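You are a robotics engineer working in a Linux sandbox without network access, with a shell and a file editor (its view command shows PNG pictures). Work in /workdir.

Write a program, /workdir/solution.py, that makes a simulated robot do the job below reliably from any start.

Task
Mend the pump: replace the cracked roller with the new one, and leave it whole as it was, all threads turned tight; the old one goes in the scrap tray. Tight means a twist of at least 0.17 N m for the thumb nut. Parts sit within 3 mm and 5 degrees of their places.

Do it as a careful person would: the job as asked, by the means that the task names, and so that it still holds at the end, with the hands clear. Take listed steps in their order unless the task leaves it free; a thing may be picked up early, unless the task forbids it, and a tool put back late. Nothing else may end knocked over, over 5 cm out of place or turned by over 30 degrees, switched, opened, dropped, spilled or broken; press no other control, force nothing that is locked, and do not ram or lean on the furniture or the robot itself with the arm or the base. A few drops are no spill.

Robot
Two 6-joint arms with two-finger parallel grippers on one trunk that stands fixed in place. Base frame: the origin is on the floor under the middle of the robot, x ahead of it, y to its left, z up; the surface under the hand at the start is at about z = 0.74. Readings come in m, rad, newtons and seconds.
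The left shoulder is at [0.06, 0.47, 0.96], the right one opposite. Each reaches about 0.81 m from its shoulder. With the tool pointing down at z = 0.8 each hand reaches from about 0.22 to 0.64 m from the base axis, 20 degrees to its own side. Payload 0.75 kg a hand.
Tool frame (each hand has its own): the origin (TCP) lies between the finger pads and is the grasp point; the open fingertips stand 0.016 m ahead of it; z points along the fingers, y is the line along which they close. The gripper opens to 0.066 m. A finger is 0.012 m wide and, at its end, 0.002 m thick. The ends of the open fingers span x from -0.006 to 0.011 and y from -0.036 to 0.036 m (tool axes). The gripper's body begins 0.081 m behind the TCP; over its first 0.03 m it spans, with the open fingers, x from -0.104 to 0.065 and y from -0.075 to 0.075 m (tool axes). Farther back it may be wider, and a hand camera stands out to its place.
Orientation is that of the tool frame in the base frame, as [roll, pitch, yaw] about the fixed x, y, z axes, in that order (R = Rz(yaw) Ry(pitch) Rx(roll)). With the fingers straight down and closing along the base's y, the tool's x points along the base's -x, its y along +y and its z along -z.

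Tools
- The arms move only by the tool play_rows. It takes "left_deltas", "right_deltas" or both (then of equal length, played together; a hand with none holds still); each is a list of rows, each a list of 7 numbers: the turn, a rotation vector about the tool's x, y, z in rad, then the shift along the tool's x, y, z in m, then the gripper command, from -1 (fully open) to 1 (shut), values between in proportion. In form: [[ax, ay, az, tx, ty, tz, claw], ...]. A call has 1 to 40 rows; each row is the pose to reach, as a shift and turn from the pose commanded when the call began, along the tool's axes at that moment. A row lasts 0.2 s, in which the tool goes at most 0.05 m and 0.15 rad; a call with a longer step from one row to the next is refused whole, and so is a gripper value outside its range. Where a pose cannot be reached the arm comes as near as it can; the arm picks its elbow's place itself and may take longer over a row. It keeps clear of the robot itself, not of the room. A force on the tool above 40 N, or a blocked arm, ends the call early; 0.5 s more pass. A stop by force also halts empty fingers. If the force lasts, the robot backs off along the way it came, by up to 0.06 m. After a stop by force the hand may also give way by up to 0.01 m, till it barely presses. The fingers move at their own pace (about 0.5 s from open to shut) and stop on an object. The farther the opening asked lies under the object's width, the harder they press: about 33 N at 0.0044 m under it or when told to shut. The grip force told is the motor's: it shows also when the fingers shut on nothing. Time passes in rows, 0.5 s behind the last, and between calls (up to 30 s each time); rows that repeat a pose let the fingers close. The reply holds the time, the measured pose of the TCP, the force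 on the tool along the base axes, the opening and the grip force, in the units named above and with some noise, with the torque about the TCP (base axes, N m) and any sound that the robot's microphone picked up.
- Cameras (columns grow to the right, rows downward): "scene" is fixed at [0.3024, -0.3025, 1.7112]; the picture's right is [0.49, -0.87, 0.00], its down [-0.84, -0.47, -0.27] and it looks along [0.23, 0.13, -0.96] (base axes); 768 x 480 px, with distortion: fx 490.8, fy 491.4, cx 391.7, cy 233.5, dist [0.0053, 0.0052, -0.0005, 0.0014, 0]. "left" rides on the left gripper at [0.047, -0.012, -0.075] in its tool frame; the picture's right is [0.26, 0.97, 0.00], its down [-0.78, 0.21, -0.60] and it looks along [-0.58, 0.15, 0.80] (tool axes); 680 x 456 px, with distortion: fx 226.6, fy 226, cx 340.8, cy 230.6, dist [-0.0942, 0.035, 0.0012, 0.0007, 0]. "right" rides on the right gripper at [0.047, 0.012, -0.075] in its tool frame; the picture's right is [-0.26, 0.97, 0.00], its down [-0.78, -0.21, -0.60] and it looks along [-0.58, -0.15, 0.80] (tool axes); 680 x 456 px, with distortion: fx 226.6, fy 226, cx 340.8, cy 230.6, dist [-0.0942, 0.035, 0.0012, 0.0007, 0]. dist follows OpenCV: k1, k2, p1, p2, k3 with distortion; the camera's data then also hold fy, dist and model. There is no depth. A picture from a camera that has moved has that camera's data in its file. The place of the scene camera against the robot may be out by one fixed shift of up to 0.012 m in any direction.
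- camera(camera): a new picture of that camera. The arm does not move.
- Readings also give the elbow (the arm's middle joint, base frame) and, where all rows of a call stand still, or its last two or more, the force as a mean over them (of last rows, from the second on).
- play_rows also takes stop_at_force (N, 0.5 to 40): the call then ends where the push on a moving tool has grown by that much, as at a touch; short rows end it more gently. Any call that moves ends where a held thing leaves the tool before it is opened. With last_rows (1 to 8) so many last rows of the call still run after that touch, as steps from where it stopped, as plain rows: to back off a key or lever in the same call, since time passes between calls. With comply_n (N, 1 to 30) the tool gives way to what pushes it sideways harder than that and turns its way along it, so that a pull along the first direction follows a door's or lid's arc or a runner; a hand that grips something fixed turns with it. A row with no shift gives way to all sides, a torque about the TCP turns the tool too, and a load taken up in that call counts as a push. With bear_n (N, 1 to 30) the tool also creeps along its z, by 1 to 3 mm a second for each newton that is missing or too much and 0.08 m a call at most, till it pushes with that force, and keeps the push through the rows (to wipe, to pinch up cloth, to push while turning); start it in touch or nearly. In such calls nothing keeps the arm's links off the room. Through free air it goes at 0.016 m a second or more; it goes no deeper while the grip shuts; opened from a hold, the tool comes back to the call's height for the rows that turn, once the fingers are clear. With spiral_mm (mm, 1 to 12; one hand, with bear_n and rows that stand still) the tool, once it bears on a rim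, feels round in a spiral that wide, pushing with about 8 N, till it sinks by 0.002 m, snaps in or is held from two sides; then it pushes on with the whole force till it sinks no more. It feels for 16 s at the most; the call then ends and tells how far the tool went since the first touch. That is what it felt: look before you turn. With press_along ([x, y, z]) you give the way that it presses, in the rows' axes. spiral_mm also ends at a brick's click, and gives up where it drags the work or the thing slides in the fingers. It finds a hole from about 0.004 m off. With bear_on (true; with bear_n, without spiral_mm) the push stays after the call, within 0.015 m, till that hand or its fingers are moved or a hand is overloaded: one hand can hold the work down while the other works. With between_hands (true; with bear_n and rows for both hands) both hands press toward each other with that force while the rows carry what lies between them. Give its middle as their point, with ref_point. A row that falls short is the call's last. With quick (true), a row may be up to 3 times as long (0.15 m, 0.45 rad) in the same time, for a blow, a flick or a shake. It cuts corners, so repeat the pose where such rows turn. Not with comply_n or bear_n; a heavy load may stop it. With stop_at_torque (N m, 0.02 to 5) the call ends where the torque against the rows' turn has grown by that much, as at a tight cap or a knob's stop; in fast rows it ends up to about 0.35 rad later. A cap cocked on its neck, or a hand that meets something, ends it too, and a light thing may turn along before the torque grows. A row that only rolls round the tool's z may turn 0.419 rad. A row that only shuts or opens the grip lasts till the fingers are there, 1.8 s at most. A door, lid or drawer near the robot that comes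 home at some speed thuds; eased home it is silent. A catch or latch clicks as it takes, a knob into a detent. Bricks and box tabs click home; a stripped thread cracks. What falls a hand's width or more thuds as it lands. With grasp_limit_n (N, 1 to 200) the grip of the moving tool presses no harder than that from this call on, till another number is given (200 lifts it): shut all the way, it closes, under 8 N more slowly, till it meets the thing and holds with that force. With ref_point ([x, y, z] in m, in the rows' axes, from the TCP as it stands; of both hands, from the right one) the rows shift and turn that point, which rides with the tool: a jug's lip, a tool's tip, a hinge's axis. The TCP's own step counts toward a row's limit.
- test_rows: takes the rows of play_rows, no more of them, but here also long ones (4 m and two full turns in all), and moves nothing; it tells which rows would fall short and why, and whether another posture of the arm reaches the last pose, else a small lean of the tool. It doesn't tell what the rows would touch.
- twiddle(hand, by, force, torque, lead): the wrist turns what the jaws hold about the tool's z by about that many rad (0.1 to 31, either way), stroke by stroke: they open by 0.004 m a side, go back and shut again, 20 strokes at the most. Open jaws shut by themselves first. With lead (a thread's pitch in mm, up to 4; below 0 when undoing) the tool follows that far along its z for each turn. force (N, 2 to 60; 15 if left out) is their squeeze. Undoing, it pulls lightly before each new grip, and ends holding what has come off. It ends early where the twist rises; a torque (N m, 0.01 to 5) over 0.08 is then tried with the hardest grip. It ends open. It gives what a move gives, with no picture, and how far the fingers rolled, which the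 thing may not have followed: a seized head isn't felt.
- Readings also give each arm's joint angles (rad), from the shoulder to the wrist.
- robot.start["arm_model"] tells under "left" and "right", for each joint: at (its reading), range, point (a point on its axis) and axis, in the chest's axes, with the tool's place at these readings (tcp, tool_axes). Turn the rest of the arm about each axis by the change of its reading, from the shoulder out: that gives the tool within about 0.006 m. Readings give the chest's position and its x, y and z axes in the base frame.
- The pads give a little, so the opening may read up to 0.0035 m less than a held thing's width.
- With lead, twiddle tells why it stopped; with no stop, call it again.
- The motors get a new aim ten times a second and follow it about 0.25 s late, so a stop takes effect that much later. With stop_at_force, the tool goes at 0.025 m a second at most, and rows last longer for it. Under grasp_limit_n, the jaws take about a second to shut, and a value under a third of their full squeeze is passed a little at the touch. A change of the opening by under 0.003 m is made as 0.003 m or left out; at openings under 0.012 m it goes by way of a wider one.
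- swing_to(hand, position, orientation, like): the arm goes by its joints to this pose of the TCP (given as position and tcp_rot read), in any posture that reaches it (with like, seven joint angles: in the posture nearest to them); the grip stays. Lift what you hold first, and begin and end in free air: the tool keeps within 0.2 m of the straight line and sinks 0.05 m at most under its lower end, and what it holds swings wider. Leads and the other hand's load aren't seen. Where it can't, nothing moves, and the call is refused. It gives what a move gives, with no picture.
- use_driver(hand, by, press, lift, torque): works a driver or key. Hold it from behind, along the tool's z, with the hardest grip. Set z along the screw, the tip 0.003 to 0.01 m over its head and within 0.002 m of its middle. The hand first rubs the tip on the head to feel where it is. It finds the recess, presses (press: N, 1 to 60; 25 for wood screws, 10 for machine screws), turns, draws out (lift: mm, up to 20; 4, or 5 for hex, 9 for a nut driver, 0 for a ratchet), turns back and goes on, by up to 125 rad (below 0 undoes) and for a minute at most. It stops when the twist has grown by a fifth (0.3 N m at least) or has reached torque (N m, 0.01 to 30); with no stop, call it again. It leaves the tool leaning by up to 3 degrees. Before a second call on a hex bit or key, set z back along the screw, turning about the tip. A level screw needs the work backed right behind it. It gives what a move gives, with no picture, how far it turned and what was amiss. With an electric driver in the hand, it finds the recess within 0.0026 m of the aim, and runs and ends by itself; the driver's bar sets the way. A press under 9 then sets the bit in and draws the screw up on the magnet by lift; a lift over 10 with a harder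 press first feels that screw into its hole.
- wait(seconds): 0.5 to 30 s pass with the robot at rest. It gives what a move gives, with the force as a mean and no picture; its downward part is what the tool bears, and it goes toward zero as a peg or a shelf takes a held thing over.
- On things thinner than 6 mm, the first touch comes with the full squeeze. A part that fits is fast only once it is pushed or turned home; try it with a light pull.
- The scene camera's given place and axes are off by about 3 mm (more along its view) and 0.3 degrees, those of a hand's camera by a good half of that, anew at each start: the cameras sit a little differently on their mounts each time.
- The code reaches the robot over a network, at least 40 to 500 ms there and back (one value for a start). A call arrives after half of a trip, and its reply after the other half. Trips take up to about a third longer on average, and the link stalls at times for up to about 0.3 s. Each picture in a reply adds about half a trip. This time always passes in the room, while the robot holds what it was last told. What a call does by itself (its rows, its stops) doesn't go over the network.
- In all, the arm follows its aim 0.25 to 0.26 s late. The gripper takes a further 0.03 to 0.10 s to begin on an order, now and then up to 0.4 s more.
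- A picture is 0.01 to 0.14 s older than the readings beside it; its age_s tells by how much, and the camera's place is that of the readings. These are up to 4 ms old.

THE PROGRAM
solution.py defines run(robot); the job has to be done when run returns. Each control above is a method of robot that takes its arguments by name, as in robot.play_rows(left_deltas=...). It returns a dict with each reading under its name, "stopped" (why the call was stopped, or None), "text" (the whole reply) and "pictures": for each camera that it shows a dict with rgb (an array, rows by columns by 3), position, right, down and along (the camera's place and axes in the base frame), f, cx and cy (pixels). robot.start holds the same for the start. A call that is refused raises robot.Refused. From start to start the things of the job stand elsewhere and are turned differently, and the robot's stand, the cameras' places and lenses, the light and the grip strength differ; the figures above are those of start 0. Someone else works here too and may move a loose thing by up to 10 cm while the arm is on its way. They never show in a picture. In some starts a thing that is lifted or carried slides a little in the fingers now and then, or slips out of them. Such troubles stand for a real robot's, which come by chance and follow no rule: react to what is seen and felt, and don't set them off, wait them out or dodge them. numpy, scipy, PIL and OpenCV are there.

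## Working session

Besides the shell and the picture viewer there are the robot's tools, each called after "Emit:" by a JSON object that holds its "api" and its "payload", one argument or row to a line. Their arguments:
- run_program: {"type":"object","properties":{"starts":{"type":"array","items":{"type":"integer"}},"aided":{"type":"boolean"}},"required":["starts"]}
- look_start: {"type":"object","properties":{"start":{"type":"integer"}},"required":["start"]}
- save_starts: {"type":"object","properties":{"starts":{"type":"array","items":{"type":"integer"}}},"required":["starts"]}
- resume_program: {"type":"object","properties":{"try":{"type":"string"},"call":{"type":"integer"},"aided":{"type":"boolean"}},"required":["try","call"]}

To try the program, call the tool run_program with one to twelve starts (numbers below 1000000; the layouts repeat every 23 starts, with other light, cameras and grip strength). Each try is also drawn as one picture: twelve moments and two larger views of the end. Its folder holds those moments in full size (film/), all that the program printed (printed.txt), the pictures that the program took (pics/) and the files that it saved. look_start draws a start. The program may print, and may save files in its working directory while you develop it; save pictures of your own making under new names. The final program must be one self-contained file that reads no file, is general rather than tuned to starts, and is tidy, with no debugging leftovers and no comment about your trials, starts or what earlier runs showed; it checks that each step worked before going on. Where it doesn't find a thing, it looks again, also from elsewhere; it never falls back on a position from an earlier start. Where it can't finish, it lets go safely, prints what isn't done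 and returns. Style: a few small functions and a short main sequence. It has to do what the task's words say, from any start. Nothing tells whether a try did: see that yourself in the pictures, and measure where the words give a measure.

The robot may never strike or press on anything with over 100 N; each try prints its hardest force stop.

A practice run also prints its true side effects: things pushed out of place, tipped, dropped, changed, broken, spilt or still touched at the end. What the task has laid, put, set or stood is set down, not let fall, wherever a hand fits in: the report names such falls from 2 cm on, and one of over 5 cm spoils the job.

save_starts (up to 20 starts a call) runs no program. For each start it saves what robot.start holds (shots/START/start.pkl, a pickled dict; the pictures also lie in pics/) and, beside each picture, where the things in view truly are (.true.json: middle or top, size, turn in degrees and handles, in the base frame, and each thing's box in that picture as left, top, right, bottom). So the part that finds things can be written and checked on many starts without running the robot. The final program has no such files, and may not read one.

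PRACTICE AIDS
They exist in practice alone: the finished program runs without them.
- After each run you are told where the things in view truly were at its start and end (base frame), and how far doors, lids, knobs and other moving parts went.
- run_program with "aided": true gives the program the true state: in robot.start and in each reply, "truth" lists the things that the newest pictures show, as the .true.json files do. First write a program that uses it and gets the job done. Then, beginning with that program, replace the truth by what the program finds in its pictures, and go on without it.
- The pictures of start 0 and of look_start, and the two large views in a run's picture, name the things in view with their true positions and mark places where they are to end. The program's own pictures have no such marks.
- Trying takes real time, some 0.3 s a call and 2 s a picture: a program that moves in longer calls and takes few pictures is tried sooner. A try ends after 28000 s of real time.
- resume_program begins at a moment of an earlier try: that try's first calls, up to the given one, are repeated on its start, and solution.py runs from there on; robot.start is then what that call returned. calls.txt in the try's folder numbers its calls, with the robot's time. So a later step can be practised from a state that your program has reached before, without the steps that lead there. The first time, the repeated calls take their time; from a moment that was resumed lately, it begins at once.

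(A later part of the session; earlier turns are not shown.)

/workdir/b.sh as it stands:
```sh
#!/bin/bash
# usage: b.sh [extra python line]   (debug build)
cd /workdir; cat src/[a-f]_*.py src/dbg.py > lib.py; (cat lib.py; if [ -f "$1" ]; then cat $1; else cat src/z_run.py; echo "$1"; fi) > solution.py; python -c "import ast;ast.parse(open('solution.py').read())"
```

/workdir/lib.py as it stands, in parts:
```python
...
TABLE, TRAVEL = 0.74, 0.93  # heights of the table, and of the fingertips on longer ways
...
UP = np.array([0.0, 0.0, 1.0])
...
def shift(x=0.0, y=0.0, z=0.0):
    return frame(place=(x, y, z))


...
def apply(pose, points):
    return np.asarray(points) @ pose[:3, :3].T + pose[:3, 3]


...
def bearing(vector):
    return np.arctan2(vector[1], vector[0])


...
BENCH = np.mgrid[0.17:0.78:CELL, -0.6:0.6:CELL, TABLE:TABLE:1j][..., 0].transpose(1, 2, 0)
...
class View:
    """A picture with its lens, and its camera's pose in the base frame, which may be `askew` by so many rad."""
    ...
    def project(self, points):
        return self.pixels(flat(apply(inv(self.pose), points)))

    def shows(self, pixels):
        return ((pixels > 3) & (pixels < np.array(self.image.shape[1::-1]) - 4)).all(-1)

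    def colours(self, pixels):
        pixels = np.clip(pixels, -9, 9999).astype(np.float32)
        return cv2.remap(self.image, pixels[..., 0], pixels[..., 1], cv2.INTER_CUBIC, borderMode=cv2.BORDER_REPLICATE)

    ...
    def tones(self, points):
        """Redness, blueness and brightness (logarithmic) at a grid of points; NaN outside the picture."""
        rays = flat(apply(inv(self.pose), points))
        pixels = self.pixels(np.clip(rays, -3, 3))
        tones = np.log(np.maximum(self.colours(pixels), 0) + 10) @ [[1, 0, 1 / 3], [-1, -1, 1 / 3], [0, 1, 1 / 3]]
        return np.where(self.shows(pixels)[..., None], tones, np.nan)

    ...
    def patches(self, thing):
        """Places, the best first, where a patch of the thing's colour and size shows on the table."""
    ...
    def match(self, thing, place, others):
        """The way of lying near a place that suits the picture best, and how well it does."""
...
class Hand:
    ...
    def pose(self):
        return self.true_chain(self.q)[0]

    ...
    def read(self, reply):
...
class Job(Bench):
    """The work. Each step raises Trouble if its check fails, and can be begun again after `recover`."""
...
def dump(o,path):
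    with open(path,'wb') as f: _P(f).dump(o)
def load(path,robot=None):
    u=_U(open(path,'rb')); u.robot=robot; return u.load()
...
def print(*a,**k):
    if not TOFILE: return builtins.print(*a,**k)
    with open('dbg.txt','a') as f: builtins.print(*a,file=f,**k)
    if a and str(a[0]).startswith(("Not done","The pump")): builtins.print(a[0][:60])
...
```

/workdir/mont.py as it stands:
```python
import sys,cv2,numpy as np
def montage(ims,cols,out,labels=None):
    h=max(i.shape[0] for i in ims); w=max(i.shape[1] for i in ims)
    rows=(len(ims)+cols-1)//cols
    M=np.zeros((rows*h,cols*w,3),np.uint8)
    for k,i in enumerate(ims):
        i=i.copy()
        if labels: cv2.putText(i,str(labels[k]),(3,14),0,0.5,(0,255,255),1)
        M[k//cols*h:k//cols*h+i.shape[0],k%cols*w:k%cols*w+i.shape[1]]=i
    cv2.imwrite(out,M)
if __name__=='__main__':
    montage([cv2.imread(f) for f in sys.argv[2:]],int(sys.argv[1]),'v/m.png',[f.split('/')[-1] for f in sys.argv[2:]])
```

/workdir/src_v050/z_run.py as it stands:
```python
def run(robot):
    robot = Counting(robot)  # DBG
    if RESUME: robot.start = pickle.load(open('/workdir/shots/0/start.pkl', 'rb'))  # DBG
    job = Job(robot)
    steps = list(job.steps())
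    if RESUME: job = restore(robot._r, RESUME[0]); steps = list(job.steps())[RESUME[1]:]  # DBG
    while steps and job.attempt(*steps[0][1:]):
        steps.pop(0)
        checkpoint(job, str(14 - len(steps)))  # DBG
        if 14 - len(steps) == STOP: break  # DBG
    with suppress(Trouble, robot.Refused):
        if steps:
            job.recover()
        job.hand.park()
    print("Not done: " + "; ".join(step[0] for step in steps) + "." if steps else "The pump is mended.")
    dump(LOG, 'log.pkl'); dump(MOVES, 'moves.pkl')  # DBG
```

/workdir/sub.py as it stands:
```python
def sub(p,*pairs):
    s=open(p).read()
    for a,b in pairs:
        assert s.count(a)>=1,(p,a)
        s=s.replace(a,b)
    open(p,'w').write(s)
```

View /workdir/runs/052_start4398/film.png

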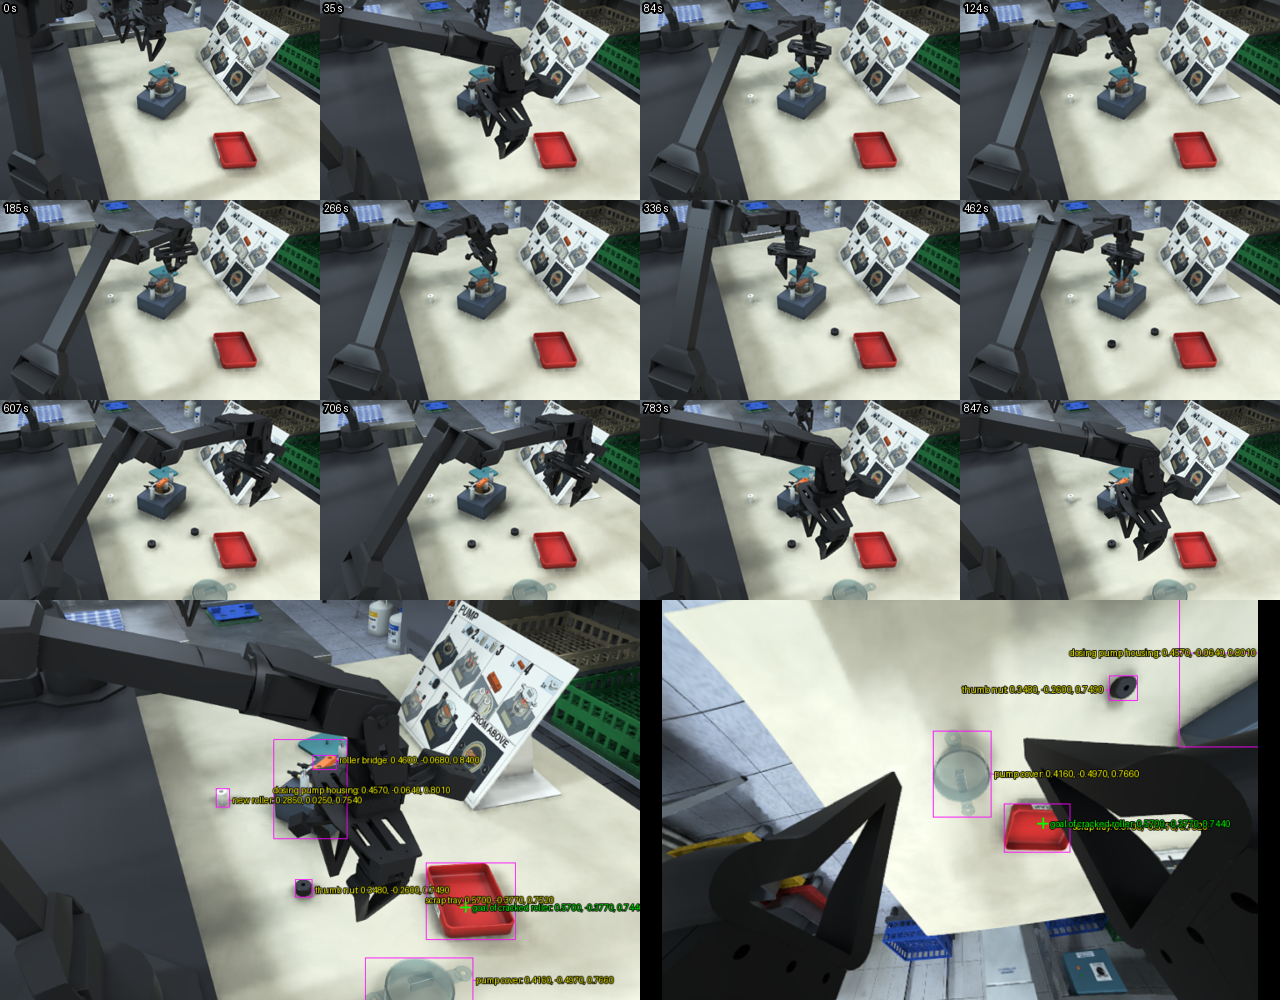

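```bash
cd /workdir && cat src/c_vision.py; ls runs/052_start4398 | grep -A7 "_cov" | tail -14; ls -la runs/052_start4398/log.pkl
```

```text
# ---------------------------------------------------------------- vision

WIDE = (14, 10, 6, 4, 3, 2, 2)  # how far edges are sought, in pixels, round by round
CELL = 0.002
BENCH = np.mgrid[0.17:0.78:CELL, -0.6:0.6:CELL, TABLE:TABLE:1j][..., 0].transpose(1, 2, 0)


def flat(points):
    return points[..., :2] / np.maximum(points[..., 2:], 1e-3)


def best(fits):
    return max(fits, key=lambda fit: fit[1])


class View:
    """A picture with its lens, and its camera's pose in the base frame, which may be `askew` by so many rad."""

    def __init__(self, picture, askew=0.005):
        self.image = cv2.GaussianBlur(picture["rgb"].astype(np.float32), (0, 0), 0.6)
        self.f, self.askew = picture["f"], askew
        self.raw = {k: v for k, v in picture.items()}  # DBG
        self.lens = np.array([[self.f, 0, picture["cx"]], [0, picture.get("fy", self.f), picture["cy"]], [0, 0, 1]])
        self.dist = np.array(picture.get("dist", np.zeros(5)), float)
        axes = np.c_[picture["right"], picture["down"], picture["along"]]
        self.pose = frame(Rotation.from_matrix(axes).as_matrix(), picture["position"])

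    def pixels(self, rays):
        x, y = rays[..., 0], rays[..., 1]
        k1, k2, p1, p2, k3 = self.dist
        r = np.minimum(x * x + y * y, 5)
        gain = 1 + r * (k1 + r * (k2 + r * k3))
        bent = [x * gain + 2 * p1 * x * y + p2 * (r + 2 * x * x), y * gain + 2 * p2 * x * y + p1 * (r + 2 * y * y)]
        return np.stack(bent, -1) * self.lens.diagonal()[:2] + self.lens[:2, 2]

    def project(self, points):
        return self.pixels(flat(apply(inv(self.pose), points)))

    def shows(self, pixels):
        return ((pixels > 3) & (pixels < np.array(self.image.shape[1::-1]) - 4)).all(-1)

    def colours(self, pixels):
        pixels = np.clip(pixels, -9, 9999).astype(np.float32)
        return cv2.remap(self.image, pixels[..., 0], pixels[..., 1], cv2.INTER_CUBIC, borderMode=cv2.BORDER_REPLICATE)

    def averted(self, points):
        """Whether these points (camera frame) form a disc that does not show its face."""
        if len(points) != 48:
            return False
        across = points[24] - points[0]
        return np.cross(across, unit(points[36] - points[12])) @ points[0] * self.f > -3.5 * points[0] @ points[0]

    def outline(self, shape):
        """Visible points on a shape's outlines (camera frame), their normals in the picture and their edge kinds."""
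        shape = [solid for solid in placed(shape, inv(self.pose)) if not self.averted(solid[0])]
        hulls = []
        for points, _, _ in shape:
            hull = points[cv2.convexHull(flat(points).astype(np.float32), returnPoints=False)[:, 0]]
            sides = np.roll(flat(hull), -1, 0) - flat(hull)
            hulls.append((hull, norm(sides, axis=1), unit(sides[:, ::-1] * [1, -1])))
        found = [np.zeros((0, 6))]
        for (hull, lengths, normals), (_, layer, edge) in zip(hulls, shape):
            if edge == UNUSED or hull[:, 2].min() < 0.01:
                continue
            way_round = np.r_[0, np.cumsum(lengths)]
            at = np.linspace(0, way_round[-1], int(np.clip(way_round[-1] * self.f / 3, 10, 500)), endpoint=False)
            corners = np.c_[flat(hull), 1 / hull[:, 2]]
            x, y, near = (np.interp(at, way_round, np.r_[c, c[0]]) for c in corners.T)
            rays = np.c_[x, y]
            seen = self.shows(self.pixels(rays))
            for (other, _, outward), (_, other_layer, _) in zip(hulls, shape):
                if other is not hull and other_layer >= layer:
                    seen &= (rays @ outward.T - (flat(other) * outward).sum(1)).max(1) > 2.5 / self.f
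            side = np.searchsorted(way_round, at, "right") - 1
            found.append(np.c_[rays / near[:, None], 1 / near, normals[side], np.full(len(at), edge)][seen])
        found = np.vstack(found)
        return found[:, :3], found[:, 3:5], found[:, 5]

    def edges(self, rays, normals, kinds, reach):
        """The best edge within `reach` pixels along each normal, and how clear it is (0 to 1)."""
        steps = np.arange(-reach - 1, reach + 1.1, 0.5)
        lines = rays[:, None] + steps[:, None] * normals[:, None] / self.f
        beside = normals[:, None, ::-1] * [1, -1] / self.f
        colours = sum(self.colours(self.pixels(lines + k * beside)) for k in (-1, 0, 1)) / 3
        change = colours[:, 2:] - colours[:, :-2]
        slope = norm(change, axis=2) * ((kinds[:, None] == EITHER) | (change.sum(2) * kinds[:, None] > 0))
        before, peak, after, steps = slope[:, :-2], slope[:, 1:-1], slope[:, 2:], steps[2:-2]
        merit = peak * (peak > before) * (peak >= after) * np.exp(-0.7 * (steps / reach) ** 2)
        pick = np.arange(len(rays)), merit.argmax(1)
        fine = (after - before)[pick] / np.maximum((2 * peak - before - after)[pick], 1e-6)
        offsets = steps[pick[1]] + np.clip(fine, -1, 1) / 4
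        return rays + normals * offsets[:, None] / self.f, np.clip((peak[pick] - 3) / 10, 0, 1) * (merit[pick] > 0)

    def fit(self, shape, pose, others, slack, reaches=WIDE[2:]):
        """Move a shape from its likely pose onto the picture's edges; slack: how far it may go on its own six axes.

        Gives the pose, the share of the outline that lies on edges, and the fit's information matrix."""
        likely, prior = pose, np.diag(1 / np.square(slack))
        for reach in reaches:
            points, normals, kinds = self.outline(placed(shape, pose) + others)
            if len(points) < 12:
                return pose, 0.0, prior
            targets, clear = self.edges(flat(points), normals, kinds, reach)
            own = apply(inv(pose) @ self.pose, points)
            for _ in range(4):
                to_camera = inv(self.pose) @ pose
                points = apply(to_camera, own)
                miss = ((targets - flat(points)) * normals).sum(1) * self.f
                pull = np.c_[normals, -(normals * flat(points)).sum(1)] / points[:, 2:] * self.f @ to_camera[:3, :3]
                jacobian = np.c_[pull, np.cross(own, pull)]
                weighted = jacobian.T * clear / (1 + (4 * miss / reach) ** 2) ** 2
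                information = weighted @ jacobian + prior
                step = np.linalg.solve(information, weighted @ miss - prior @ gap(inv(likely) @ pose, np.eye(4)))
                pose = pose @ moved(np.eye(4), step)
        return pose, float(np.mean((abs(miss) < 1) * (clear > 0.2))), information

    def contrast(self, shape, poses, others):
        """How well the outline of a shape lies along edges of the picture, for many poses close to the first."""
        points, normals, kinds = self.outline(placed(shape, poses[0]) + others)
        if len(points) < 12:
            return np.zeros(len(poses))
        some = slice(None, None, len(points) // 200 + 1)
        moves = inv(self.pose) @ np.array(poses) @ inv(poses[0]) @ self.pose
        rays = flat(points[some] @ moves[:, :3, :3].transpose(0, 2, 1) + moves[:, None, :3, 3])
        out = normals[some] * 2 / self.f
        across, along = (self.colours(self.pixels(rays + d)) - self.colours(self.pixels(rays - d))
                         for d in (out, out[:, ::-1] * [1, -1]))
        right_way = (kinds[some] == EITHER) | (across.sum(2) * kinds[some] > 0)
        return (np.sqrt(norm(across, axis=2)) * right_way - np.sqrt(norm(along, axis=2))).mean(1)

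    def search(self, shape, pose, others, reach, step, turns=(0,)):
        """The best of the poses on a level grid round the given one."""
        grid = np.arange(-round(reach / step), round(reach / step) + 1) * step
        shifts = np.array([shift()] + [shift(x, y) for x in grid for y in grid])
        poses = [shifts @ pose @ turn(z=angle) for angle in turns]
        scores = np.concatenate([self.contrast(shape, group, others) for group in poses])
        return np.concatenate(poses)[scores.argmax()]

    def tones(self, points):
        """Redness, blueness and brightness (logarithmic) at a grid of points; NaN outside the picture."""
        rays = flat(apply(inv(self.pose), points))
        pixels = self.pixels(np.clip(rays, -3, 3))
        tones = np.log(np.maximum(self.colours(pixels), 0) + 10) @ [[1, 0, 1 / 3], [-1, -1, 1 / 3], [0, 1, 1 / 3]]
        return np.where(self.shows(pixels)[..., None], tones, np.nan)

    def likeness(self, thing, points):
        """How much the colours at a grid of points are like the thing's (0 to 1)."""
        table = self.tones(BENCH)
        tones = self.tones(points) - np.median(table[table[..., 2] >= np.nanquantile(table[..., 2], 0.6)], axis=0)
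        return np.nan_to_num(np.exp(-np.square((cv2.GaussianBlur(tones, (3, 3), 0) - thing.tone) / thing.spread).sum(2) / 2))

    def patches(self, thing):
        """Places, the best first, where a patch of the thing's colour and size shows on the table."""
        alike, size = self.likeness(thing, BENCH + UP * thing.height / 2), thing.radius / CELL
        inner, outer = (cv2.GaussianBlur(alike, (0, 0), k * size) for k in (0.5, 2))
        small, places = 0, []
        for level, weight in ((0.12, 1), (0.5, 0.06)):  # a patch that all but joins a larger one counts for less
            _, blobs, measures, _ = cv2.connectedComponentsWithStats((inner > level).astype(np.uint8))
            small = np.maximum(small, weight * (measures[blobs, cv2.CC_STAT_AREA] < 18 * size ** 2))
        merit = (inner - 1.1 * outer) * small * (BENCH[..., 0] < 0.72)
        while len(places) < 4 and merit.max() > 0.02:
            places.append(BENCH.reshape(-1, 3)[merit.argmax()])
            merit[norm(BENCH - places[-1], axis=2) < 2 * thing.radius] = 0
        return places

    def match(self, thing, place, others):
        """The way of lying near a place that suits the picture best, and how well it does."""
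        fits = []
        for rest in thing.rests:
            step = 0.001 + 0.04 * thing.radius
            turns = np.arange(0, np.pi, 2 * step / thing.radius)
            pose = self.search(placed(thing.shape, rest), shift(*place), others, 10 * step, step, turns) @ rest
            pose, quality, _ = self.fit(thing.shape, pose, others, np.r_[[0.005] * 3, self.askew + 0.2 * abs(pose[2, :3])])
            seen, whole = (len(self.outline(placed(thing.shape, pose) + hiding)[0]) for hiding in (others, []))
            share = seen / max(whole, 1) * self.shows(self.project(apply(pose, thing.points))).mean()
            fits.append((pose, quality * min(share / 0.5, 1)))
        return best(fits)

    def perches(self, thing, pump):
        """Guesses at where a thing may rest on the pump: on its housing, among its rollers or on its cover."""
        turns = np.arange(0, np.pi, 0.005 / thing.radius)
        return [self.search(placed(thing.shape, rest), pump @ shift(z=height), [], 0.075, 0.0025, turns) @ rest
                for height in (0.0633, 0.085, 0.111) for rest in thing.rests]


def fit_all(thing, pose, looks):
    """Fit a thing to several views, each given with what hides things in it. Gives the pose and how well it suits."""
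    slack, body = np.array([0.001] * 3 + [0.025] * 3), thing.shape[0][0]
    for k, scale in enumerate((6, 3, 1), 1):
        fits = [view.fit(thing.shape, pose, others, scale * slack, WIDE[k:]) for view, others in looks]
        weights = [(quality ** 4 + 1e-6) * inv(inv(information) + np.diag(slack ** 2)) for _, quality, information in fits]
        pull = sum(weight @ gap(inv(pose) @ fit[0], shift()) for weight, fit in zip(weights, fits))
        pose = pose @ moved(shift(), np.linalg.solve(sum(weights), pull))
    alike = max(view.likeness(thing, apply(pose, [0.7 * body + 0.3 * body.mean(0)])).mean() for view, _ in looks)
    return pose, np.mean(sorted(fit[1] for fit in fits)[-2:]) * (alike > 0.3)


class Thing:
    """A shape that stands on its origin. Its tone is told against the table's; it can rest on so many sides."""

    def __init__(self, name, shape, tone, sides=1):
        self.name, self.shape, self.tone, self.pose = name, shape, np.array(tone), None
        self.opaque = [] if shape is COVER else shape
        self.points = np.vstack([solid[0] for solid in shape])
        self.radius, self.height = norm(self.points[:, :2], axis=1).max(), shape[0][0][:, 2].max()
        self.spread = np.r_[[0.012 + 0.25 * norm(tone[:2]) + 0.03 * abs(tone[2])] * 2, 0.3 + 0.15 * abs(tone[2])]
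        tipped = [turn(x=k * np.pi / 2) @ shift(z=-self.height / 2) for k in range(1, sides)]
        self.rests = [shift()] + [shift(z=-self.foot(pose)) @ pose for pose in tipped]

    def foot(self, pose):
        return apply(pose, self.points)[:, 2].min()

    def rest(self, pose):
        """The way of resting that is nearest to a pose."""
        return max(self.rests, key=lambda rest: rest[2, :3] @ pose[2, :3])

    def resting(self, pose):
        """The pose into which the thing settles when it is let go."""
        base = pose @ inv(self.rest(pose))
        return shift(*base[:2, 3], self.foot(pose)) @ turn(z=bearing(base[:, 0])) @ self.rest(pose)


d059_cov.jpg
d060_cov.jpg
d061_cov.jpg
d062_cov.jpg
d063_find.jpg
d064_find.jpg
d065_find.jpg
d066_find.jpg
d067_find.jpg
d068_find.jpg
d069_find.jpg
-rw-r--r-- 1 agent agent 110669453 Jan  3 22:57 runs/052_start4398/log.pkl
```

```bash
cd /workdir && cat m.sh; ./m.sh 052_start4398 2 0.5 63 64 67 68; cat t7.py | head -20; ls keep v/*.pkl; ls -la runs/05*/log.pkl runs/04[4-9]*/log.pkl 2>/dev/null | awk '{print $5,$9}' | head -60
```

```text
#!/bin/bash
# m.sh run cols scale n1 n2 ...
cd /workdir; r=$1; c=$2; s=$3; shift 3; f=""; for n in "$@"; do f="$f $(ls runs/$r/d$(printf %03d $n)_*)"; done
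python mont.py $c $f; python -c "
import cv2; im=cv2.imread('v/m.png'); cv2.imwrite('v/m.png',cv2.resize(im,None,fx=$s,fy=$s,interpolation=cv2.INTER_AREA))"
from lib import *
import json,glob
def things(s):
    T={}
    for f in glob.glob(f'shots/{s}/pics/*.true.json'):
        for o in json.load(open(f))['things']:
            if 'centre' in o: T[o['name']]=o
    return T
if __name__=='__main__':
  for s in range(23):
    T=things(s); g=lambda n:(T[n]['centre'][:2],T[n]['yaw']) if n in T else None
    r=T.get('new roller')
    ex=''
    if r:
        d=np.array(r['centre'][:2])-[.06,.47]; b=T.get('doser spares board')
        ex=f"z{r['centre'][2]} t{r['tilt']} d{norm(d):.3f} hd{np.degrees(bearing(d)):.0f} pump{norm(np.subtract(r['centre'],T['pump cover']['centre'])[:2]):.2f}" if 'pump cover' in T else ''
        if b: ex+=' inb'+str(np.round(apply(inv(shift(*b['centre'])@turn(z=np.radians(b['yaw']))),r['centre'])[:2]*1e3))
    print(s,'P',g('dosing pump housing'),'T',g('scrap tray'),'B',g('doser spares board'),'R',g('new roller'),ex)
v/lay.pkl

keep:
cov
ent
f2303
f2308
f2309
f2319
graze.pkl
hi
p2301
p2303
p2304
p2308
p2309
p2310
p2313
p2314
p2317
p2318
p2319
p2321
q2303
q2304
q2308
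q2309
q2319
165401108 runs/044_start2303/log.pkl
71775734 runs/044_start2304/log.pkl
3388220 runs/044_start2308/log.pkl
101761502 runs/044_start2309/log.pkl
123517485 runs/044_start2319/log.pkl
16235735 runs/046_start2304/log.pkl
156664495 runs/050_start2303/log.pkl
139914680 runs/050_start2308/log.pkl
47474905 runs/050_start2319/log.pkl
111015445 runs/050_start3681/log.pkl
148393926 runs/050_start3683/log.pkl
143583840 runs/050_start3687/log.pkl
108219072 runs/050_start3690/log.pkl
134231796 runs/050_start3694/log.pkl
105302896 runs/050_start3695/log.pkl
96942836 runs/050_start3699/log.pkl
127706228 runs/050_start3701/log.pkl
141839204 runs/050_start3702/log.pkl
128999459 runs/052_start2319/log.pkl
112206090 runs/052_start4394/log.pkl
110669453 runs/052_start4398/log.pkl
112143786 runs/052_start4403/log.pkl
92787773 runs/052_start4408/log.pkl
268892431 runs/052_start4412/log.pkl
164641574 runs/052_start4413/log.pkl
147770863 runs/052_start4435/log.pkl
```

View /workdir/v/m.png

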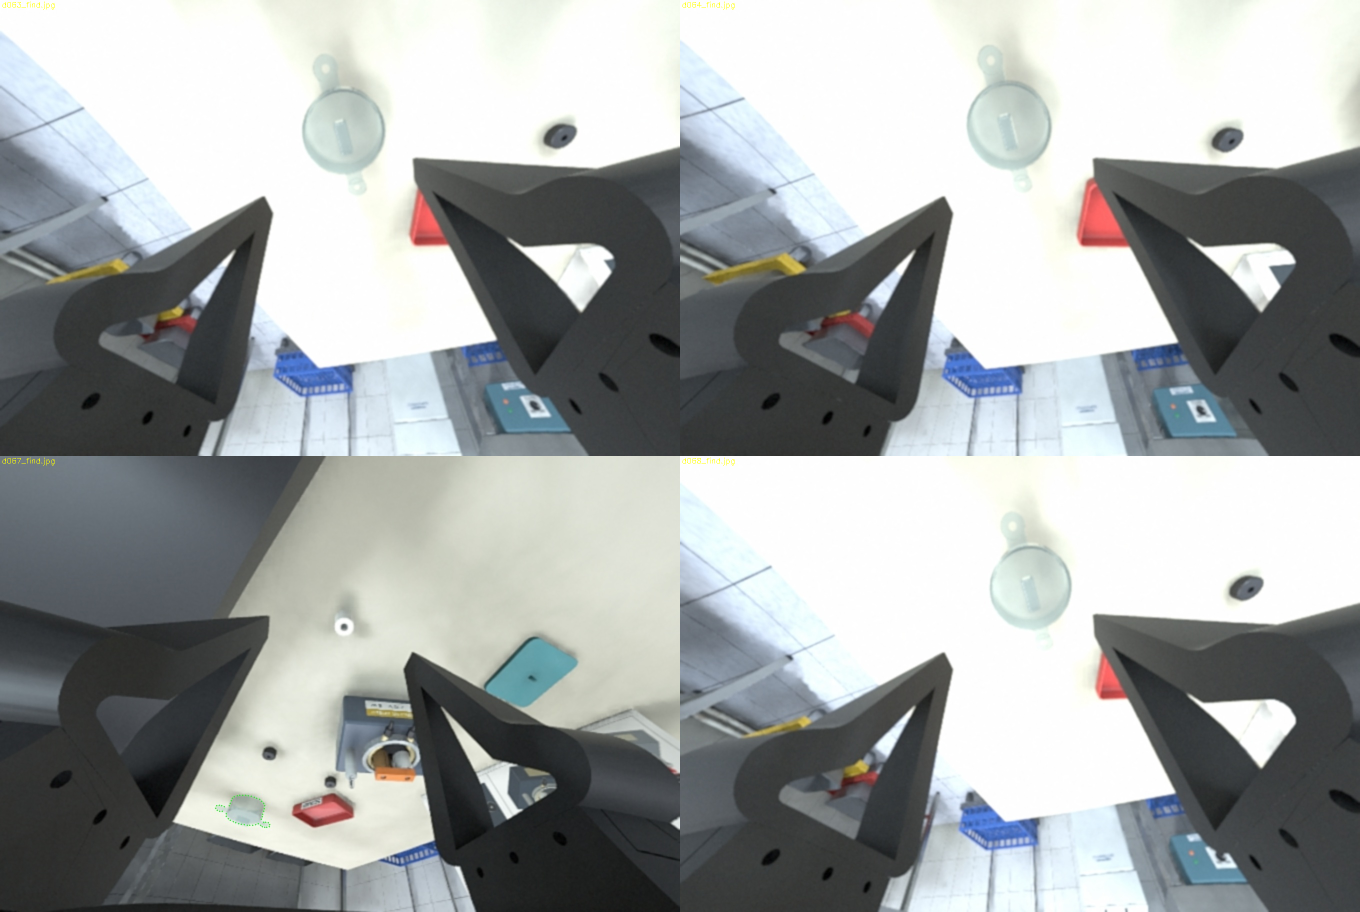

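```bash
cd /workdir && cat > t57.py <<'EOF'
from lib import *
import glob,sys
for f in sorted(glob.glob('runs/05[02]_*/log.pkl')):
    L=load(f); out={}
    for e in L:
        if not e[0].startswith('find'): continue
        v=View(e[2]); v.pose=e[3]
        px=v.project(BENCH[::4,::4]); ok=v.shows(px)&(apply(inv(v.pose),BENCH[::4,::4])[...,2]>0.02)
        c=v.colours(px)[ok]; b=c.mean(1); c=c[b>=np.quantile(b,.6)]
        key=round(v.f,1)
        out.setdefault(key,[]).append(((c.max(1)>250).mean(),np.median(c.max(1))))
    print(f[5:18],' | '.join(f"{k} n{len(v)} clip max {np.max(v,0)[0]:.2f} med {np.median(v,0)[0]:.2f} lev {np.min(v,0)[1]:.0f}-{np.max(v,0)[1]:.0f}" for k,v in sorted(out.items())))
EOF
python t57.py
```

```text
050_start2303 226.6 n13 clip max 0.25 med 0.00 lev 203-243 | 654.2 n3 clip max 0.02 med 0.02 lev 214-215
050_start2308 226.6 n14 clip max 0.67 med 0.22 lev 192-254 | 514.8 n3 clip max 0.02 med 0.02 lev 215-215
050_start2319 226.6 n10 clip max 0.72 med 0.00 lev 214-253 | 654.2 n3 clip max 0.94 med 0.93 lev 254-254
050_start3681 226.6 n16 clip max 0.01 med 0.00 lev 161-222 | 654.2 n3 clip max 0.00 med 0.00 lev 202-202
050_start3683 226.6 n21 clip max 1.00 med 0.02 lev 196-255 | 654.2 n3 clip max 0.00 med 0.00 lev 202-202
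050_start3687 226.6 n12 clip max 0.00 med 0.00 lev 202-229 | 654.2 n3 clip max 0.00 med 0.00 lev 224-224
050_start3690 226.6 n15 clip max 0.23 med 0.00 lev 169-240 | 652.2 n3 clip max 0.00 med 0.00 lev 206-206
050_start3694 226.6 n11 clip max 0.74 med 0.00 lev 204-254 | 614.2 n3 clip max 0.00 med 0.00 lev 230-230
050_start3695 226.6 n11 clip max 0.20 med 0.00 lev 186-238 | 539.4 n3 clip max 0.02 med 0.02 lev 238-238
050_start3699 226.6 n11 clip max 0.00 med 0.00 lev 188-223 | 652.6 n3 clip max 0.00 med 0.00 lev 170-170
050_start3701 226.6 n11 clip max 0.63 med 0.00 lev 209-253 | 654.2 n3 clip max 0.00 med 0.00 lev 219-219
050_start3702 226.6 n16 clip max 0.94 med 0.13 lev 200-254 | 534.5 n3 clip max 0.00 med 0.00 lev 212-212
052_start2319 226.6 n17 clip max 0.72 med 0.01 lev 214-254 | 654.2 n3 clip max 0.94 med 0.93 lev 254-254
052_start4394 226.6 n79 clip max 0.01 med 0.00 lev 181-224 | 654.2 n3 clip max 0.00 med 0.00 lev 216-216
052_start4398 226.6 n59 clip max 1.00 med 0.93 lev 203-255 | 654.2 n3 clip max 0.04 med 0.04 lev 230-230
052_start4403 226.6 n14 clip max 0.00 med 0.00 lev 159-225 | 654.2 n3 clip max 0.00 med 0.00 lev 211-211
052_start4408 226.6 n54 clip max 0.00 med 0.00 lev 167-216 | 514.5 n3 clip max 0.02 med 0.02 lev 195-195
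052_start4412 226.6 n168 clip max 0.97 med 0.01 lev 199-254 | 649.5 n3 clip max 0.00 med 0.00 lev 188-188
052_start4413 226.6 n23 clip max 0.17 med 0.00 lev 206-243 | 611.8 n3 clip max 0.02 med 0.02 lev 229-229
052_start4435 226.6 n19 clip max 0.00 med 0.00 lev 153-179 | 654.2 n3 clip max 0.00 med 0.00 lev 192-192
```

```bash
cd /workdir && cat > t58.py <<'EOF'
# collect good close views of each thing
from lib import *
import glob,sys,re
class R: Refused=Exception
R.start=pickle.load(open('shots/0/start.pkl','rb')); job=Job(R); TH={t.name:t for t in job.things}
os.makedirs('keep/fv',exist_ok=True)
for f in sorted(glob.glob('runs/05[02]_*/log.pkl')):
    L=[e for e in load(f) if e[0].startswith('find')]
    Q=[float(m) for m in re.findall(r' find [a-z ]+ \d (\S+)',open(f.replace('log.pkl','dbg.txt')).read())]
    assert len(Q)==len(L)
    keep=[];n={}
    for i,(e,q) in enumerate(zip(L,Q)):
        e=list(e)
        if '4398' in f and e[0]=='find cover' and e[1] in (63,64,68): e[5]=shift(.4265,-.4927,TABLE); q=1
        if q>0.72 and n.setdefault(e[0],0)<3: n[e[0]]+=1; keep.append(e)
    dump(keep,'keep/fv/'+f[5:8]+f[14:18]+'.pkl'); print(f,len(keep),end=';')
EOF
python t58.py; cat > t59.py <<'EOF'
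from lib import *
import glob,sys
class R: Refused=Exception
R.start=pickle.load(open('shots/0/start.pkl','rb')); job=Job(R); TH={t.name:t for t in job.things}
def bright(e,level):
    raw=dict(e[2]); v=View(raw); v.pose=e[3]
    px=v.project(BENCH[::4,::4]); c=v.colours(px)[v.shows(px)]; b=c.mean(1); now=np.median(c[b>=np.quantile(b,.6)].max(1))
    if level: raw['rgb']=np.clip(raw['rgb']*max(1,level/now if now<252 else 1.),0,255).astype(np.uint8)
    v=View(raw); v.pose=e[3]; return v
if __name__=='__main__':
  S={}
  for f in sorted(glob.glob('keep/fv/*.pkl')):
    for e in load(f):
        t=TH[e[0][5:]]; row=[]
        for level in (0,260,290,320,350):
            v=bright(e,level); P=v.patches(t); c=apply(e[5],UP*t.height/2)
            row.append(any(abs(p-c)[:2].max()<10*(.001+.04*t.radius) for p in P))
        S.setdefault((t.name,v.f>300),[]).append(row)
  for k,v in sorted(S.items()): print(k,len(v),np.mean(v,0).round(2))
EOF
time python t59.py
```

```text
runs/050_start2303/log.pkl 14;runs/050_start2308/log.pkl 15;runs/050_start2319/log.pkl 6;runs/050_start3681/log.pkl 14;runs/050_start3683/log.pkl 14;runs/050_start3687/log.pkl 13;runs/050_start3690/log.pkl 16;runs/050_start3694/log.pkl 13;runs/050_start3695/log.pkl 13;runs/050_start3699/log.pkl 12;runs/050_start3701/log.pkl 13;runs/050_start3702/log.pkl 13;runs/052_start2319/log.pkl 16;runs/052_start4394/log.pkl 5;runs/052_start4398/log.pkl 7;runs/052_start4403/log.pkl 17;runs/052_start4408/log.pkl 6;runs/052_start4412/log.pkl 16;runs/052_start4413/log.pkl 15;runs/052_start4435/log.pkl 17;('bridge', False) 23 [1.   1.   0.74 0.22 0.13]
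('cover', False) 27 [0.89 0.89 0.15 0.15 0.15]
('cracked roller', False) 24 [1.   1.   1.   0.96 0.88]
('new roller', False) 59 [1.   0.97 0.46 0.14 0.07]
('pump', False) 7 [1.   1.   0.86 0.86 0.86]
('pump', True) 11 [1.   1.   1.   0.82 0.64]
('scrap tray', False) 35 [1. 1. 1. 1. 1.]
('scrap tray', True) 16 [1. 1. 1. 1. 1.]
('spares board', False) 3 [1. 1. 1. 1. 1.]
('spares board', True) 12 [1. 1. 1. 1. 1.]
('thumb nut', False) 38 [1.   1.   1.   0.76 0.63]
real	1m56.373s
user	1m54.240s
sys	0m9.535s
```

```bash
cd /workdir && cat > t60.py <<'EOF'
from lib import *
ims=[]
for f in ('runs/052_start4398/log.pkl','runs/050_start3683/log.pkl','runs/052_start4412/log.pkl'):
    seen=set(); print(f)
    for e in load(f):
        v=View(e[2]); v.pose=e[3]
        if v.f>300: continue
        side='R' if bearing(-v.pose[:,1])<0 else 'L'
        key=(side,*np.round(v.pose[:3,3]*7).astype(int))
        if key in seen: continue
        seen.add(key)
        px=v.project(BENCH[::4,::4]); ok=v.shows(px)
        c=v.colours(px)[ok]; b=c.mean(1); c=c[b>=np.quantile(b,.6)]
        rgb=e[2]['rgb']
        if (c.max(1)>250).mean()>.5 and len(seen)<40: print(' ',e[1],e[0],v.pose[:3,3].round(2),np.median(c,0).round(),'mean',rgb.mean().round(),'finger',np.median(rgb[400:450,100:200]))
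EOF
python t60.py
```

```text
runs/052_start4398/log.pkl
  12 find new roller [ 0.25 -0.02  1.02] [248. 254. 240.] mean 120.0 finger 19.0
  13 thumb nut [ 0.44 -0.05  0.92] [245. 252. 235.] mean 129.0 finger 20.0
  24 thumb nut [ 0.44 -0.02  0.93] [255. 255. 254.] mean 134.0 finger 26.0
  39 thumb nut [ 0.5  -0.11  0.95] [254. 254. 247.] mean 122.0 finger 29.0
  55 thumb nut [ 0.37 -0.1   0.95] [254. 254. 247.] mean 147.0 finger 23.0
  57 thumb nut [ 0.31 -0.28  0.85] [251. 253. 239.] mean 167.0 finger 37.0
  61 cover [ 0.37 -0.48  0.88] [255. 255. 254.] mean 155.0 finger 40.0
  63 find cover [ 0.37 -0.48  1.02] [255. 255. 255.] mean 161.0 finger 26.0
  65 find cover [ 0.39 -0.04  1.  ] [254. 255. 246.] mean 139.0 finger 25.0
  66 find cover [ 0.58 -0.23  0.99] [255. 255. 251.] mean 159.0 finger 31.0
  75 find cover [ 0.23 -0.09  1.02] [255. 255. 255.] mean 137.0 finger 21.0
  77 find cover [ 0.37 -0.22  1.02] [254. 254. 247.] mean 155.0 finger 25.0
  78 find cover [ 0.53 -0.18  1.  ] [254. 255. 253.] mean 149.0 finger 27.0
  81 find cover [ 0.21 -0.28  1.02] [255. 255. 254.] mean 138.0 finger 19.0
  85 find cover [ 0.58 -0.23  0.99] [255. 255. 255.] mean 165.0 finger 34.0
runs/050_start3683/log.pkl
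  14 find new roller [0.52 0.35 1.02] [254. 254. 232.] mean 145.0 finger 199.5
  15 find new roller [0.54 0.27 1.  ] [255. 255. 241.] mean 153.0 finger 115.0
  25 thumb nut [0.42 0.12 0.97] [249. 251. 222.] mean 136.0 finger 28.0
  55 thumb nut [0.42 0.01 0.95] [254. 254. 243.] mean 130.0 finger 38.0
  85 find cover [0.33 0.4  1.02] [254. 255. 253.] mean 158.0 finger 190.0
  86 find cover [0.2  0.61 1.02] [253. 254. 226.] mean 118.0 finger 51.0
  87 find cover [0.23 0.1  1.02] [254. 254. 232.] mean 121.0 finger 58.0
  115 find thumb nut [0.27 0.05 1.02] [254. 254. 238.] mean 126.0 finger 60.0
runs/052_start4412/log.pkl
```

```bash
cd /workdir && cat > t61.py <<'EOF'
from t59 import *
import lib
def make(ws,wb):
    def likeness(self, thing, points):
        if not hasattr(self,'ref'):
            table = self.tones(BENCH[::3,::3]); table=table[table[..., 2] >= np.nanquantile(table[..., 2], 0.6)]
            self.ref=np.median(table,axis=0); self.tab=table; self.tn=self.tones(points); self.bl=cv2.GaussianBlur(self.tn, (3, 3), 0)
        W=np.log(wb+10)
        glare=(self.tab[:,2]>W).mean()
        a=np.exp(-np.square((self.bl-self.ref - thing.tone) / (thing.spread+glare*np.array(ws))).sum(2) / 2)
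        return np.nan_to_num(a*(1-glare*(self.tn[...,2]>W)))
    return likeness
def cream(wb,c):
    def likeness(self, thing, points):
        if not hasattr(self,'ref'):
            table = self.tones(BENCH[::3,::3]); table=table[table[..., 2] >= np.nanquantile(table[..., 2], 0.6)]
            self.ref=np.median(table,axis=0); self.tab=table; self.tn=self.tones(points); self.bl=cv2.GaussianBlur(self.tn, (3, 3), 0)
        W=np.log(wb+10)
        glare=(self.tab[:,2]>W).mean()
        a=np.exp(-np.square((self.bl-self.ref -glare*np.array(c)- thing.tone) / (thing.spread+glare*.02)).sum(2) / 2)
        return np.nan_to_num(a*(1-glare*(self.tn[...,2]>W)))
    return likeness
V={'now':make((0,0,0),300),'a':make((.05,.05,.05),250),'b':make((.1,.1,.1),250),'c':make((.03,.1,.1),245),'cream':cream(250,(0,-.07,.1))}
S={}
for f in sorted(glob.glob('keep/fv/*.pkl'))[int(sys.argv[1])::2]:
    for e in load(f):
        t=TH[e[0][5:]]
        if t.name not in ('bridge','cover','new roller'): continue
        rows={k:[] for k in V}
        for level in (0,265,280,295,315):
            v=bright(e,level); c=apply(e[5],UP*t.height/2)
            for k in V:
                View.likeness=V[k]; P=v.patches(t)
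                rows[k].append(any(abs(p-c)[:2].max()<10*(.001+.04*t.radius) for p in P))
        for k in V: S.setdefault((t.name,k),[]).append(rows[k])
for k,v in sorted(S.items()): print(k,len(v),np.mean(v,0).round(2))
EOF
export OMP_NUM_THREADS=1; (python t61.py 0 > v/o0.txt & python t61.py 1 > v/o1.txt; wait); paste v/o0.txt v/o1.txt
```

```text
('bridge', 'a') 11 [1. 1. 1. 1. 1.]	('bridge', 'a') 12 [1.   1.   1.   0.83 0.67]
('bridge', 'b') 11 [1.   1.   1.   1.   0.91]	('bridge', 'b') 12 [1. 1. 1. 1. 1.]
('bridge', 'c') 11 [1. 1. 1. 1. 1.]	('bridge', 'c') 12 [1.   1.   1.   1.   0.67]
('bridge', 'cream') 11 [1. 1. 1. 1. 1.]	('bridge', 'cream') 12 [1.   1.   0.92 0.83 0.67]
('bridge', 'now') 11 [1.   1.   0.91 0.73 0.18]	('bridge', 'now') 12 [1.   1.   0.75 0.5  0.25]
('cover', 'a') 12 [1.   1.   0.75 0.67 0.67]	('cover', 'a') 15 [0.93 0.67 0.73 0.53 0.53]
('cover', 'b') 12 [1.   0.83 0.42 0.5  0.83]	('cover', 'b') 15 [0.87 0.53 0.4  0.33 0.53]
('cover', 'c') 12 [1.   1.   0.83 1.   1.  ]	('cover', 'c') 15 [0.93 0.67 0.73 0.87 0.87]
('cover', 'cream') 12 [1.   1.   0.92 0.67 0.67]	('cover', 'cream') 15 [1.   1.   0.73 0.6  0.6 ]
('cover', 'now') 12 [0.75 0.67 0.25 0.08 0.08]	('cover', 'now') 15 [1.   0.93 0.33 0.2  0.2 ]
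('new roller', 'a') 29 [0.97 0.97 0.86 0.55 0.21]	('new roller', 'a') 30 [1.   0.77 0.8  0.47 0.27]
('new roller', 'b') 29 [0.93 0.86 0.62 0.28 0.14]	('new roller', 'b') 30 [1.   0.63 0.37 0.23 0.2 ]
('new roller', 'c') 29 [0.9  0.55 0.17 0.21 0.28]	('new roller', 'c') 30 [0.97 0.23 0.2  0.3  0.1 ]
('new roller', 'cream') 29 [0.97 0.97 0.97 0.69 0.28]	('new roller', 'cream') 30 [1.   0.77 0.77 0.53 0.33]
('new roller', 'now') 29 [1.   1.   0.72 0.28 0.1 ]	('new roller', 'now') 30 [1.   0.87 0.6  0.33 0.23]
```

```bash
cd /workdir && sed -n 54,72p src/b_shapes.py; cat > t62.py <<'EOF'
from t59 import *
S={}; rng=np.random.default_rng(0); tiles=[]
for f in sorted(glob.glob('keep/fv/*.pkl'))[int(sys.argv[1])::2]:
    for e in load(f):
        t=TH[e[0][5:]]
        if t.name not in sys.argv[2]: continue
        row=[]; err=[]; off=np.r_[rng.uniform(-.006,.006,2),0]
        for level in (0,280,300,320):
            v=bright(e,level); c=apply(e[5],UP*t.height/2)
            p,q=v.match(t,np.r_[c[:2],TABLE]+off,e[6]); row.append(q); err.append(norm(apply(p,UP*t.height/2)-c))
            if level==300 and t.name=='new roller':
                u=v.project(c).astype(int); im=np.pad(v.image,((40,40),(40,40),(0,0)))[u[1]+10:u[1]+70,u[0]+10:u[0]+70,::-1]
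                im=cv2.resize(im,None,fx=3,fy=3,interpolation=cv2.INTER_CUBIC).clip(0,255).astype(np.uint8).copy(); cv2.putText(im,f'{q:.2f}',(2,14),0,.5,(0,0,255)); tiles.append(im)
        S.setdefault(t.name,[]).append((row,err))
for k,v in sorted(S.items()):
    v=np.array(v); print(k,len(v),'q med',np.median(v[:,0],0).round(2),'min',v[:,0].min(0).round(2),'>.7',(v[:,0]>.7).mean(0).round(2),'err max',(1e3*v[:,1].max(0)).round())
if tiles: cv2.imwrite(f'v/r{sys.argv[1]}.png',np.vstack([np.hstack(tiles[i:i+7]) for i in range(0,28,7)]))
EOF
export OMP_NUM_THREADS=1; (python t62.py 0 "bridge cover new roller" > v/o0.txt & python t62.py 1 "bridge cover new roller" > v/o1.txt; wait); cat v/o0.txt v/o1.txt
```

```text
STUD_X, PIN_X = 61.1, 17.2
HOUSING = [(box(77.9, 59.85, 3.1, 63.3, 5.1), 0, DARK), (cylinder(43, 63.3, 75), 1, EITHER), (disc(37, 75), 2, DARK)]
COVER = [(box(15, 6, 36, 52, 1), 0, UNUSED), (cylinder(43, 0, 36), 1, DARK), (box(58, 9, 32, 36, 0.1), 0, EITHER)]
BRIDGE = [(box(27.05, 8.05, 0.2, 11.3, 1), 0, EITHER)]
for way in (-1, 1):
    HOUSING += [(cylinder(8, 63.3, 106.5, way * STUD_X), 3, EITHER),  # post
                (cylinder(3, 106.5, 123, way * STUD_X), 4, UNUSED),  # stud
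                (cylinder(11, 66, 94, way * PIN_X), 3, UNUSED)]  # roller
    HOUSING += [(cylinder(6, way * 43, way * 72, x, 69.2)[:, [0, 2, 1]], 1, UNUSED) for x in (-16, 16)]  # tube ends
    COVER += [(cylinder(11, 32, 36, way * STUD_X), 1, EITHER), (disc(3.6, 34, way * STUD_X), 2, EITHER)]
    BRIDGE += ends(3.9, 0.2, 11.3, 2, EITHER, way * PIN_X)
TOP = [(box(77.9, 59.85, 53.1, 63.3, 5.1), 0, DARK)] + HOUSING[1:]  # seen from above, the housing's sides mirror the table
NUT = [(np.r_[cylinder(12.9, 5.3, 16.6), cylinder(11.7, 4.7, 17.6)], 1, DARK), (cylinder(7, 0, 4.7), 1, DARK),
       (disc(4, 0)[::-1], 2, DARK), (disc(3.3, 17.7), 2, DARK)]
ROLLER = [(cylinder(11, 0, 28), 0, EITHER), *ends(11, 0, 28, 1, EITHER), *ends(3.9, 0, 28, 2, DARK)]
TRAY = [(slab(64, 49, 1.5, 24, 8), 0, DARK)]
BOARD = [(slab(50, 50, 0, 8, 10), 0, DARK)]

bridge 11 q med [0.97 0.94 0.88 0.74] min [0.86 0.72 0.6  0.56] >.7 [1.   1.   0.64 0.55] err max [1. 4. 5. 6.]
cover 12 q med [0.93 0.94 0.93 0.88] min [0.79 0.79 0.79 0.71] >.7 [1. 1. 1. 1.] err max [4. 4. 4. 4.]
new roller 29 q med [0.97 0.88 0.78 0.76] min [0.76 0.62 0.49 0.5 ] >.7 [1.   0.9  0.79 0.62] err max [1. 3. 4. 6.]
bridge 12 q med [0.95 0.93 0.82 0.77] min [0.86 0.83 0.69 0.67] >.7 [1.   1.   0.92 0.92] err max [0. 5. 5. 5.]
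cover 15 q med [0.95 0.95 0.93 0.79] min [0.88 0.88 0.7  0.47] >.7 [1.   1.   1.   0.67] err max [0. 1. 1. 3.]
new roller 30 q med [0.97 0.86 0.77 0.74] min [0.82 0.53 0.5  0.42] >.7 [1.   0.8  0.6  0.57] err max [ 1. 18.  6.  9.]
```

View /workdir/v/r0.png

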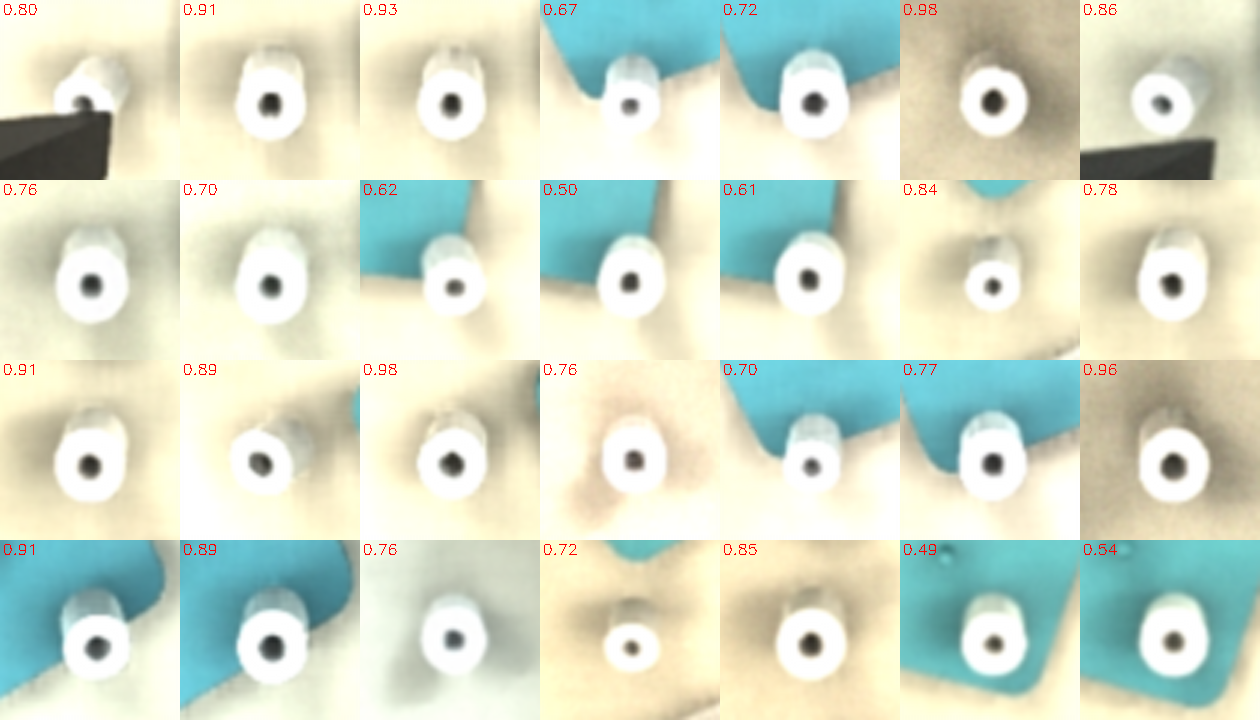

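```bash
cd /workdir && grep -h "find new\|find bri" runs/050_start3683/dbg.txt runs/052_start4398/dbg.txt runs/050_start3702/dbg.txt; python - <<'EOF'
from sub import sub
sub('src/c_vision.py',
('''        self.f, self.askew = picture["f"], askew
''','''        self.f, self.askew, self.aims = picture["f"], askew, []
        self.glare = min(3 * (picture["rgb"].max(2) > 250).mean(), 1)  # burnt-out white spreads over edges
'''),
('(abs(miss) < 1) *','(abs(miss) < 1 + self.glare / 2) *'))
EOF
./b.sh ""; export OMP_NUM_THREADS=1; (python t62.py 0 "bridge cover new roller" > v/o0.txt & python t62.py 1 "bridge cover new roller" > v/o1.txt; wait); cat v/o0.txt v/o1.txt
```

```text
 find new roller 1 0.82 [611.9 256.7 741. ][-0.  -0.  74.3]
 find new roller 2 0.77 [611.6 256.7 743.2][0.  0.  2.7]
 find new roller 1 0.96 [611.6 259.1 740.8][ -0.   -0.  121.4]
 find bridge 2 0.86 [291.8 187.2 739.2][  0.    0.  133.1]
 find new roller 3 0.98 [589.7 180.8 742.5][ -0.   -0.  126.4]
 find new roller 1 1.0 [588.5 181.1 743.9][  0.   -0.  163.9]
 find new roller 2 0.73 [290.6  25.5 741.8][-0.   0.  29.5]
 find new roller 2 0.96 [552.2 209.9 739.2][ -0.  -0. 121.]
 find new roller 1 0.93 [553.3 210.  739.8][ 0.  -0.  89.9]
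 find new roller 0 0 0
 find new roller 3 0.0 0.0
 find new roller 2 0.0 0.0
 find new roller 2 0.0 0.0
 find new roller 3 0.82 [331.4  -4.  741.7][  0.   -0.  118.2]
 find new roller 3 0.0 0.0
 find new roller 4 1.0 [337.    0.8 741. ][ 0. -0.  0.]
 find bridge 2 0.94 [ 291.6 -190.2  738.9][-0.   0.  48.8]
bridge 11 q med [0.97 0.99 0.97 0.97] min [0.86 0.89 0.77 0.7 ] >.7 [1. 1. 1. 1.] err max [1. 4. 5. 6.]
cover 12 q med [0.94 0.96 0.96 0.92] min [0.83 0.86 0.86 0.74] >.7 [1. 1. 1. 1.] err max [4. 4. 4. 4.]
new roller 29 q med [0.97 0.95 0.93 0.9 ] min [0.8  0.8  0.78 0.67] >.7 [1.   1.   1.   0.86] err max [1. 3. 4. 6.]
bridge 12 q med [0.95 1.   0.98 0.97] min [0.87 0.94 0.88 0.77] >.7 [1. 1. 1. 1.] err max [0. 5. 5. 5.]
cover 15 q med [0.95 0.98 0.96 0.81] min [0.88 0.92 0.73 0.47] >.7 [1.   1.   1.   0.67] err max [0. 1. 1. 3.]
new roller 30 q med [0.97 0.95 0.92 0.85] min [0.82 0.72 0.6  0.52] >.7 [1.   1.   0.93 0.77] err max [1. 3. 6. 7.]
```

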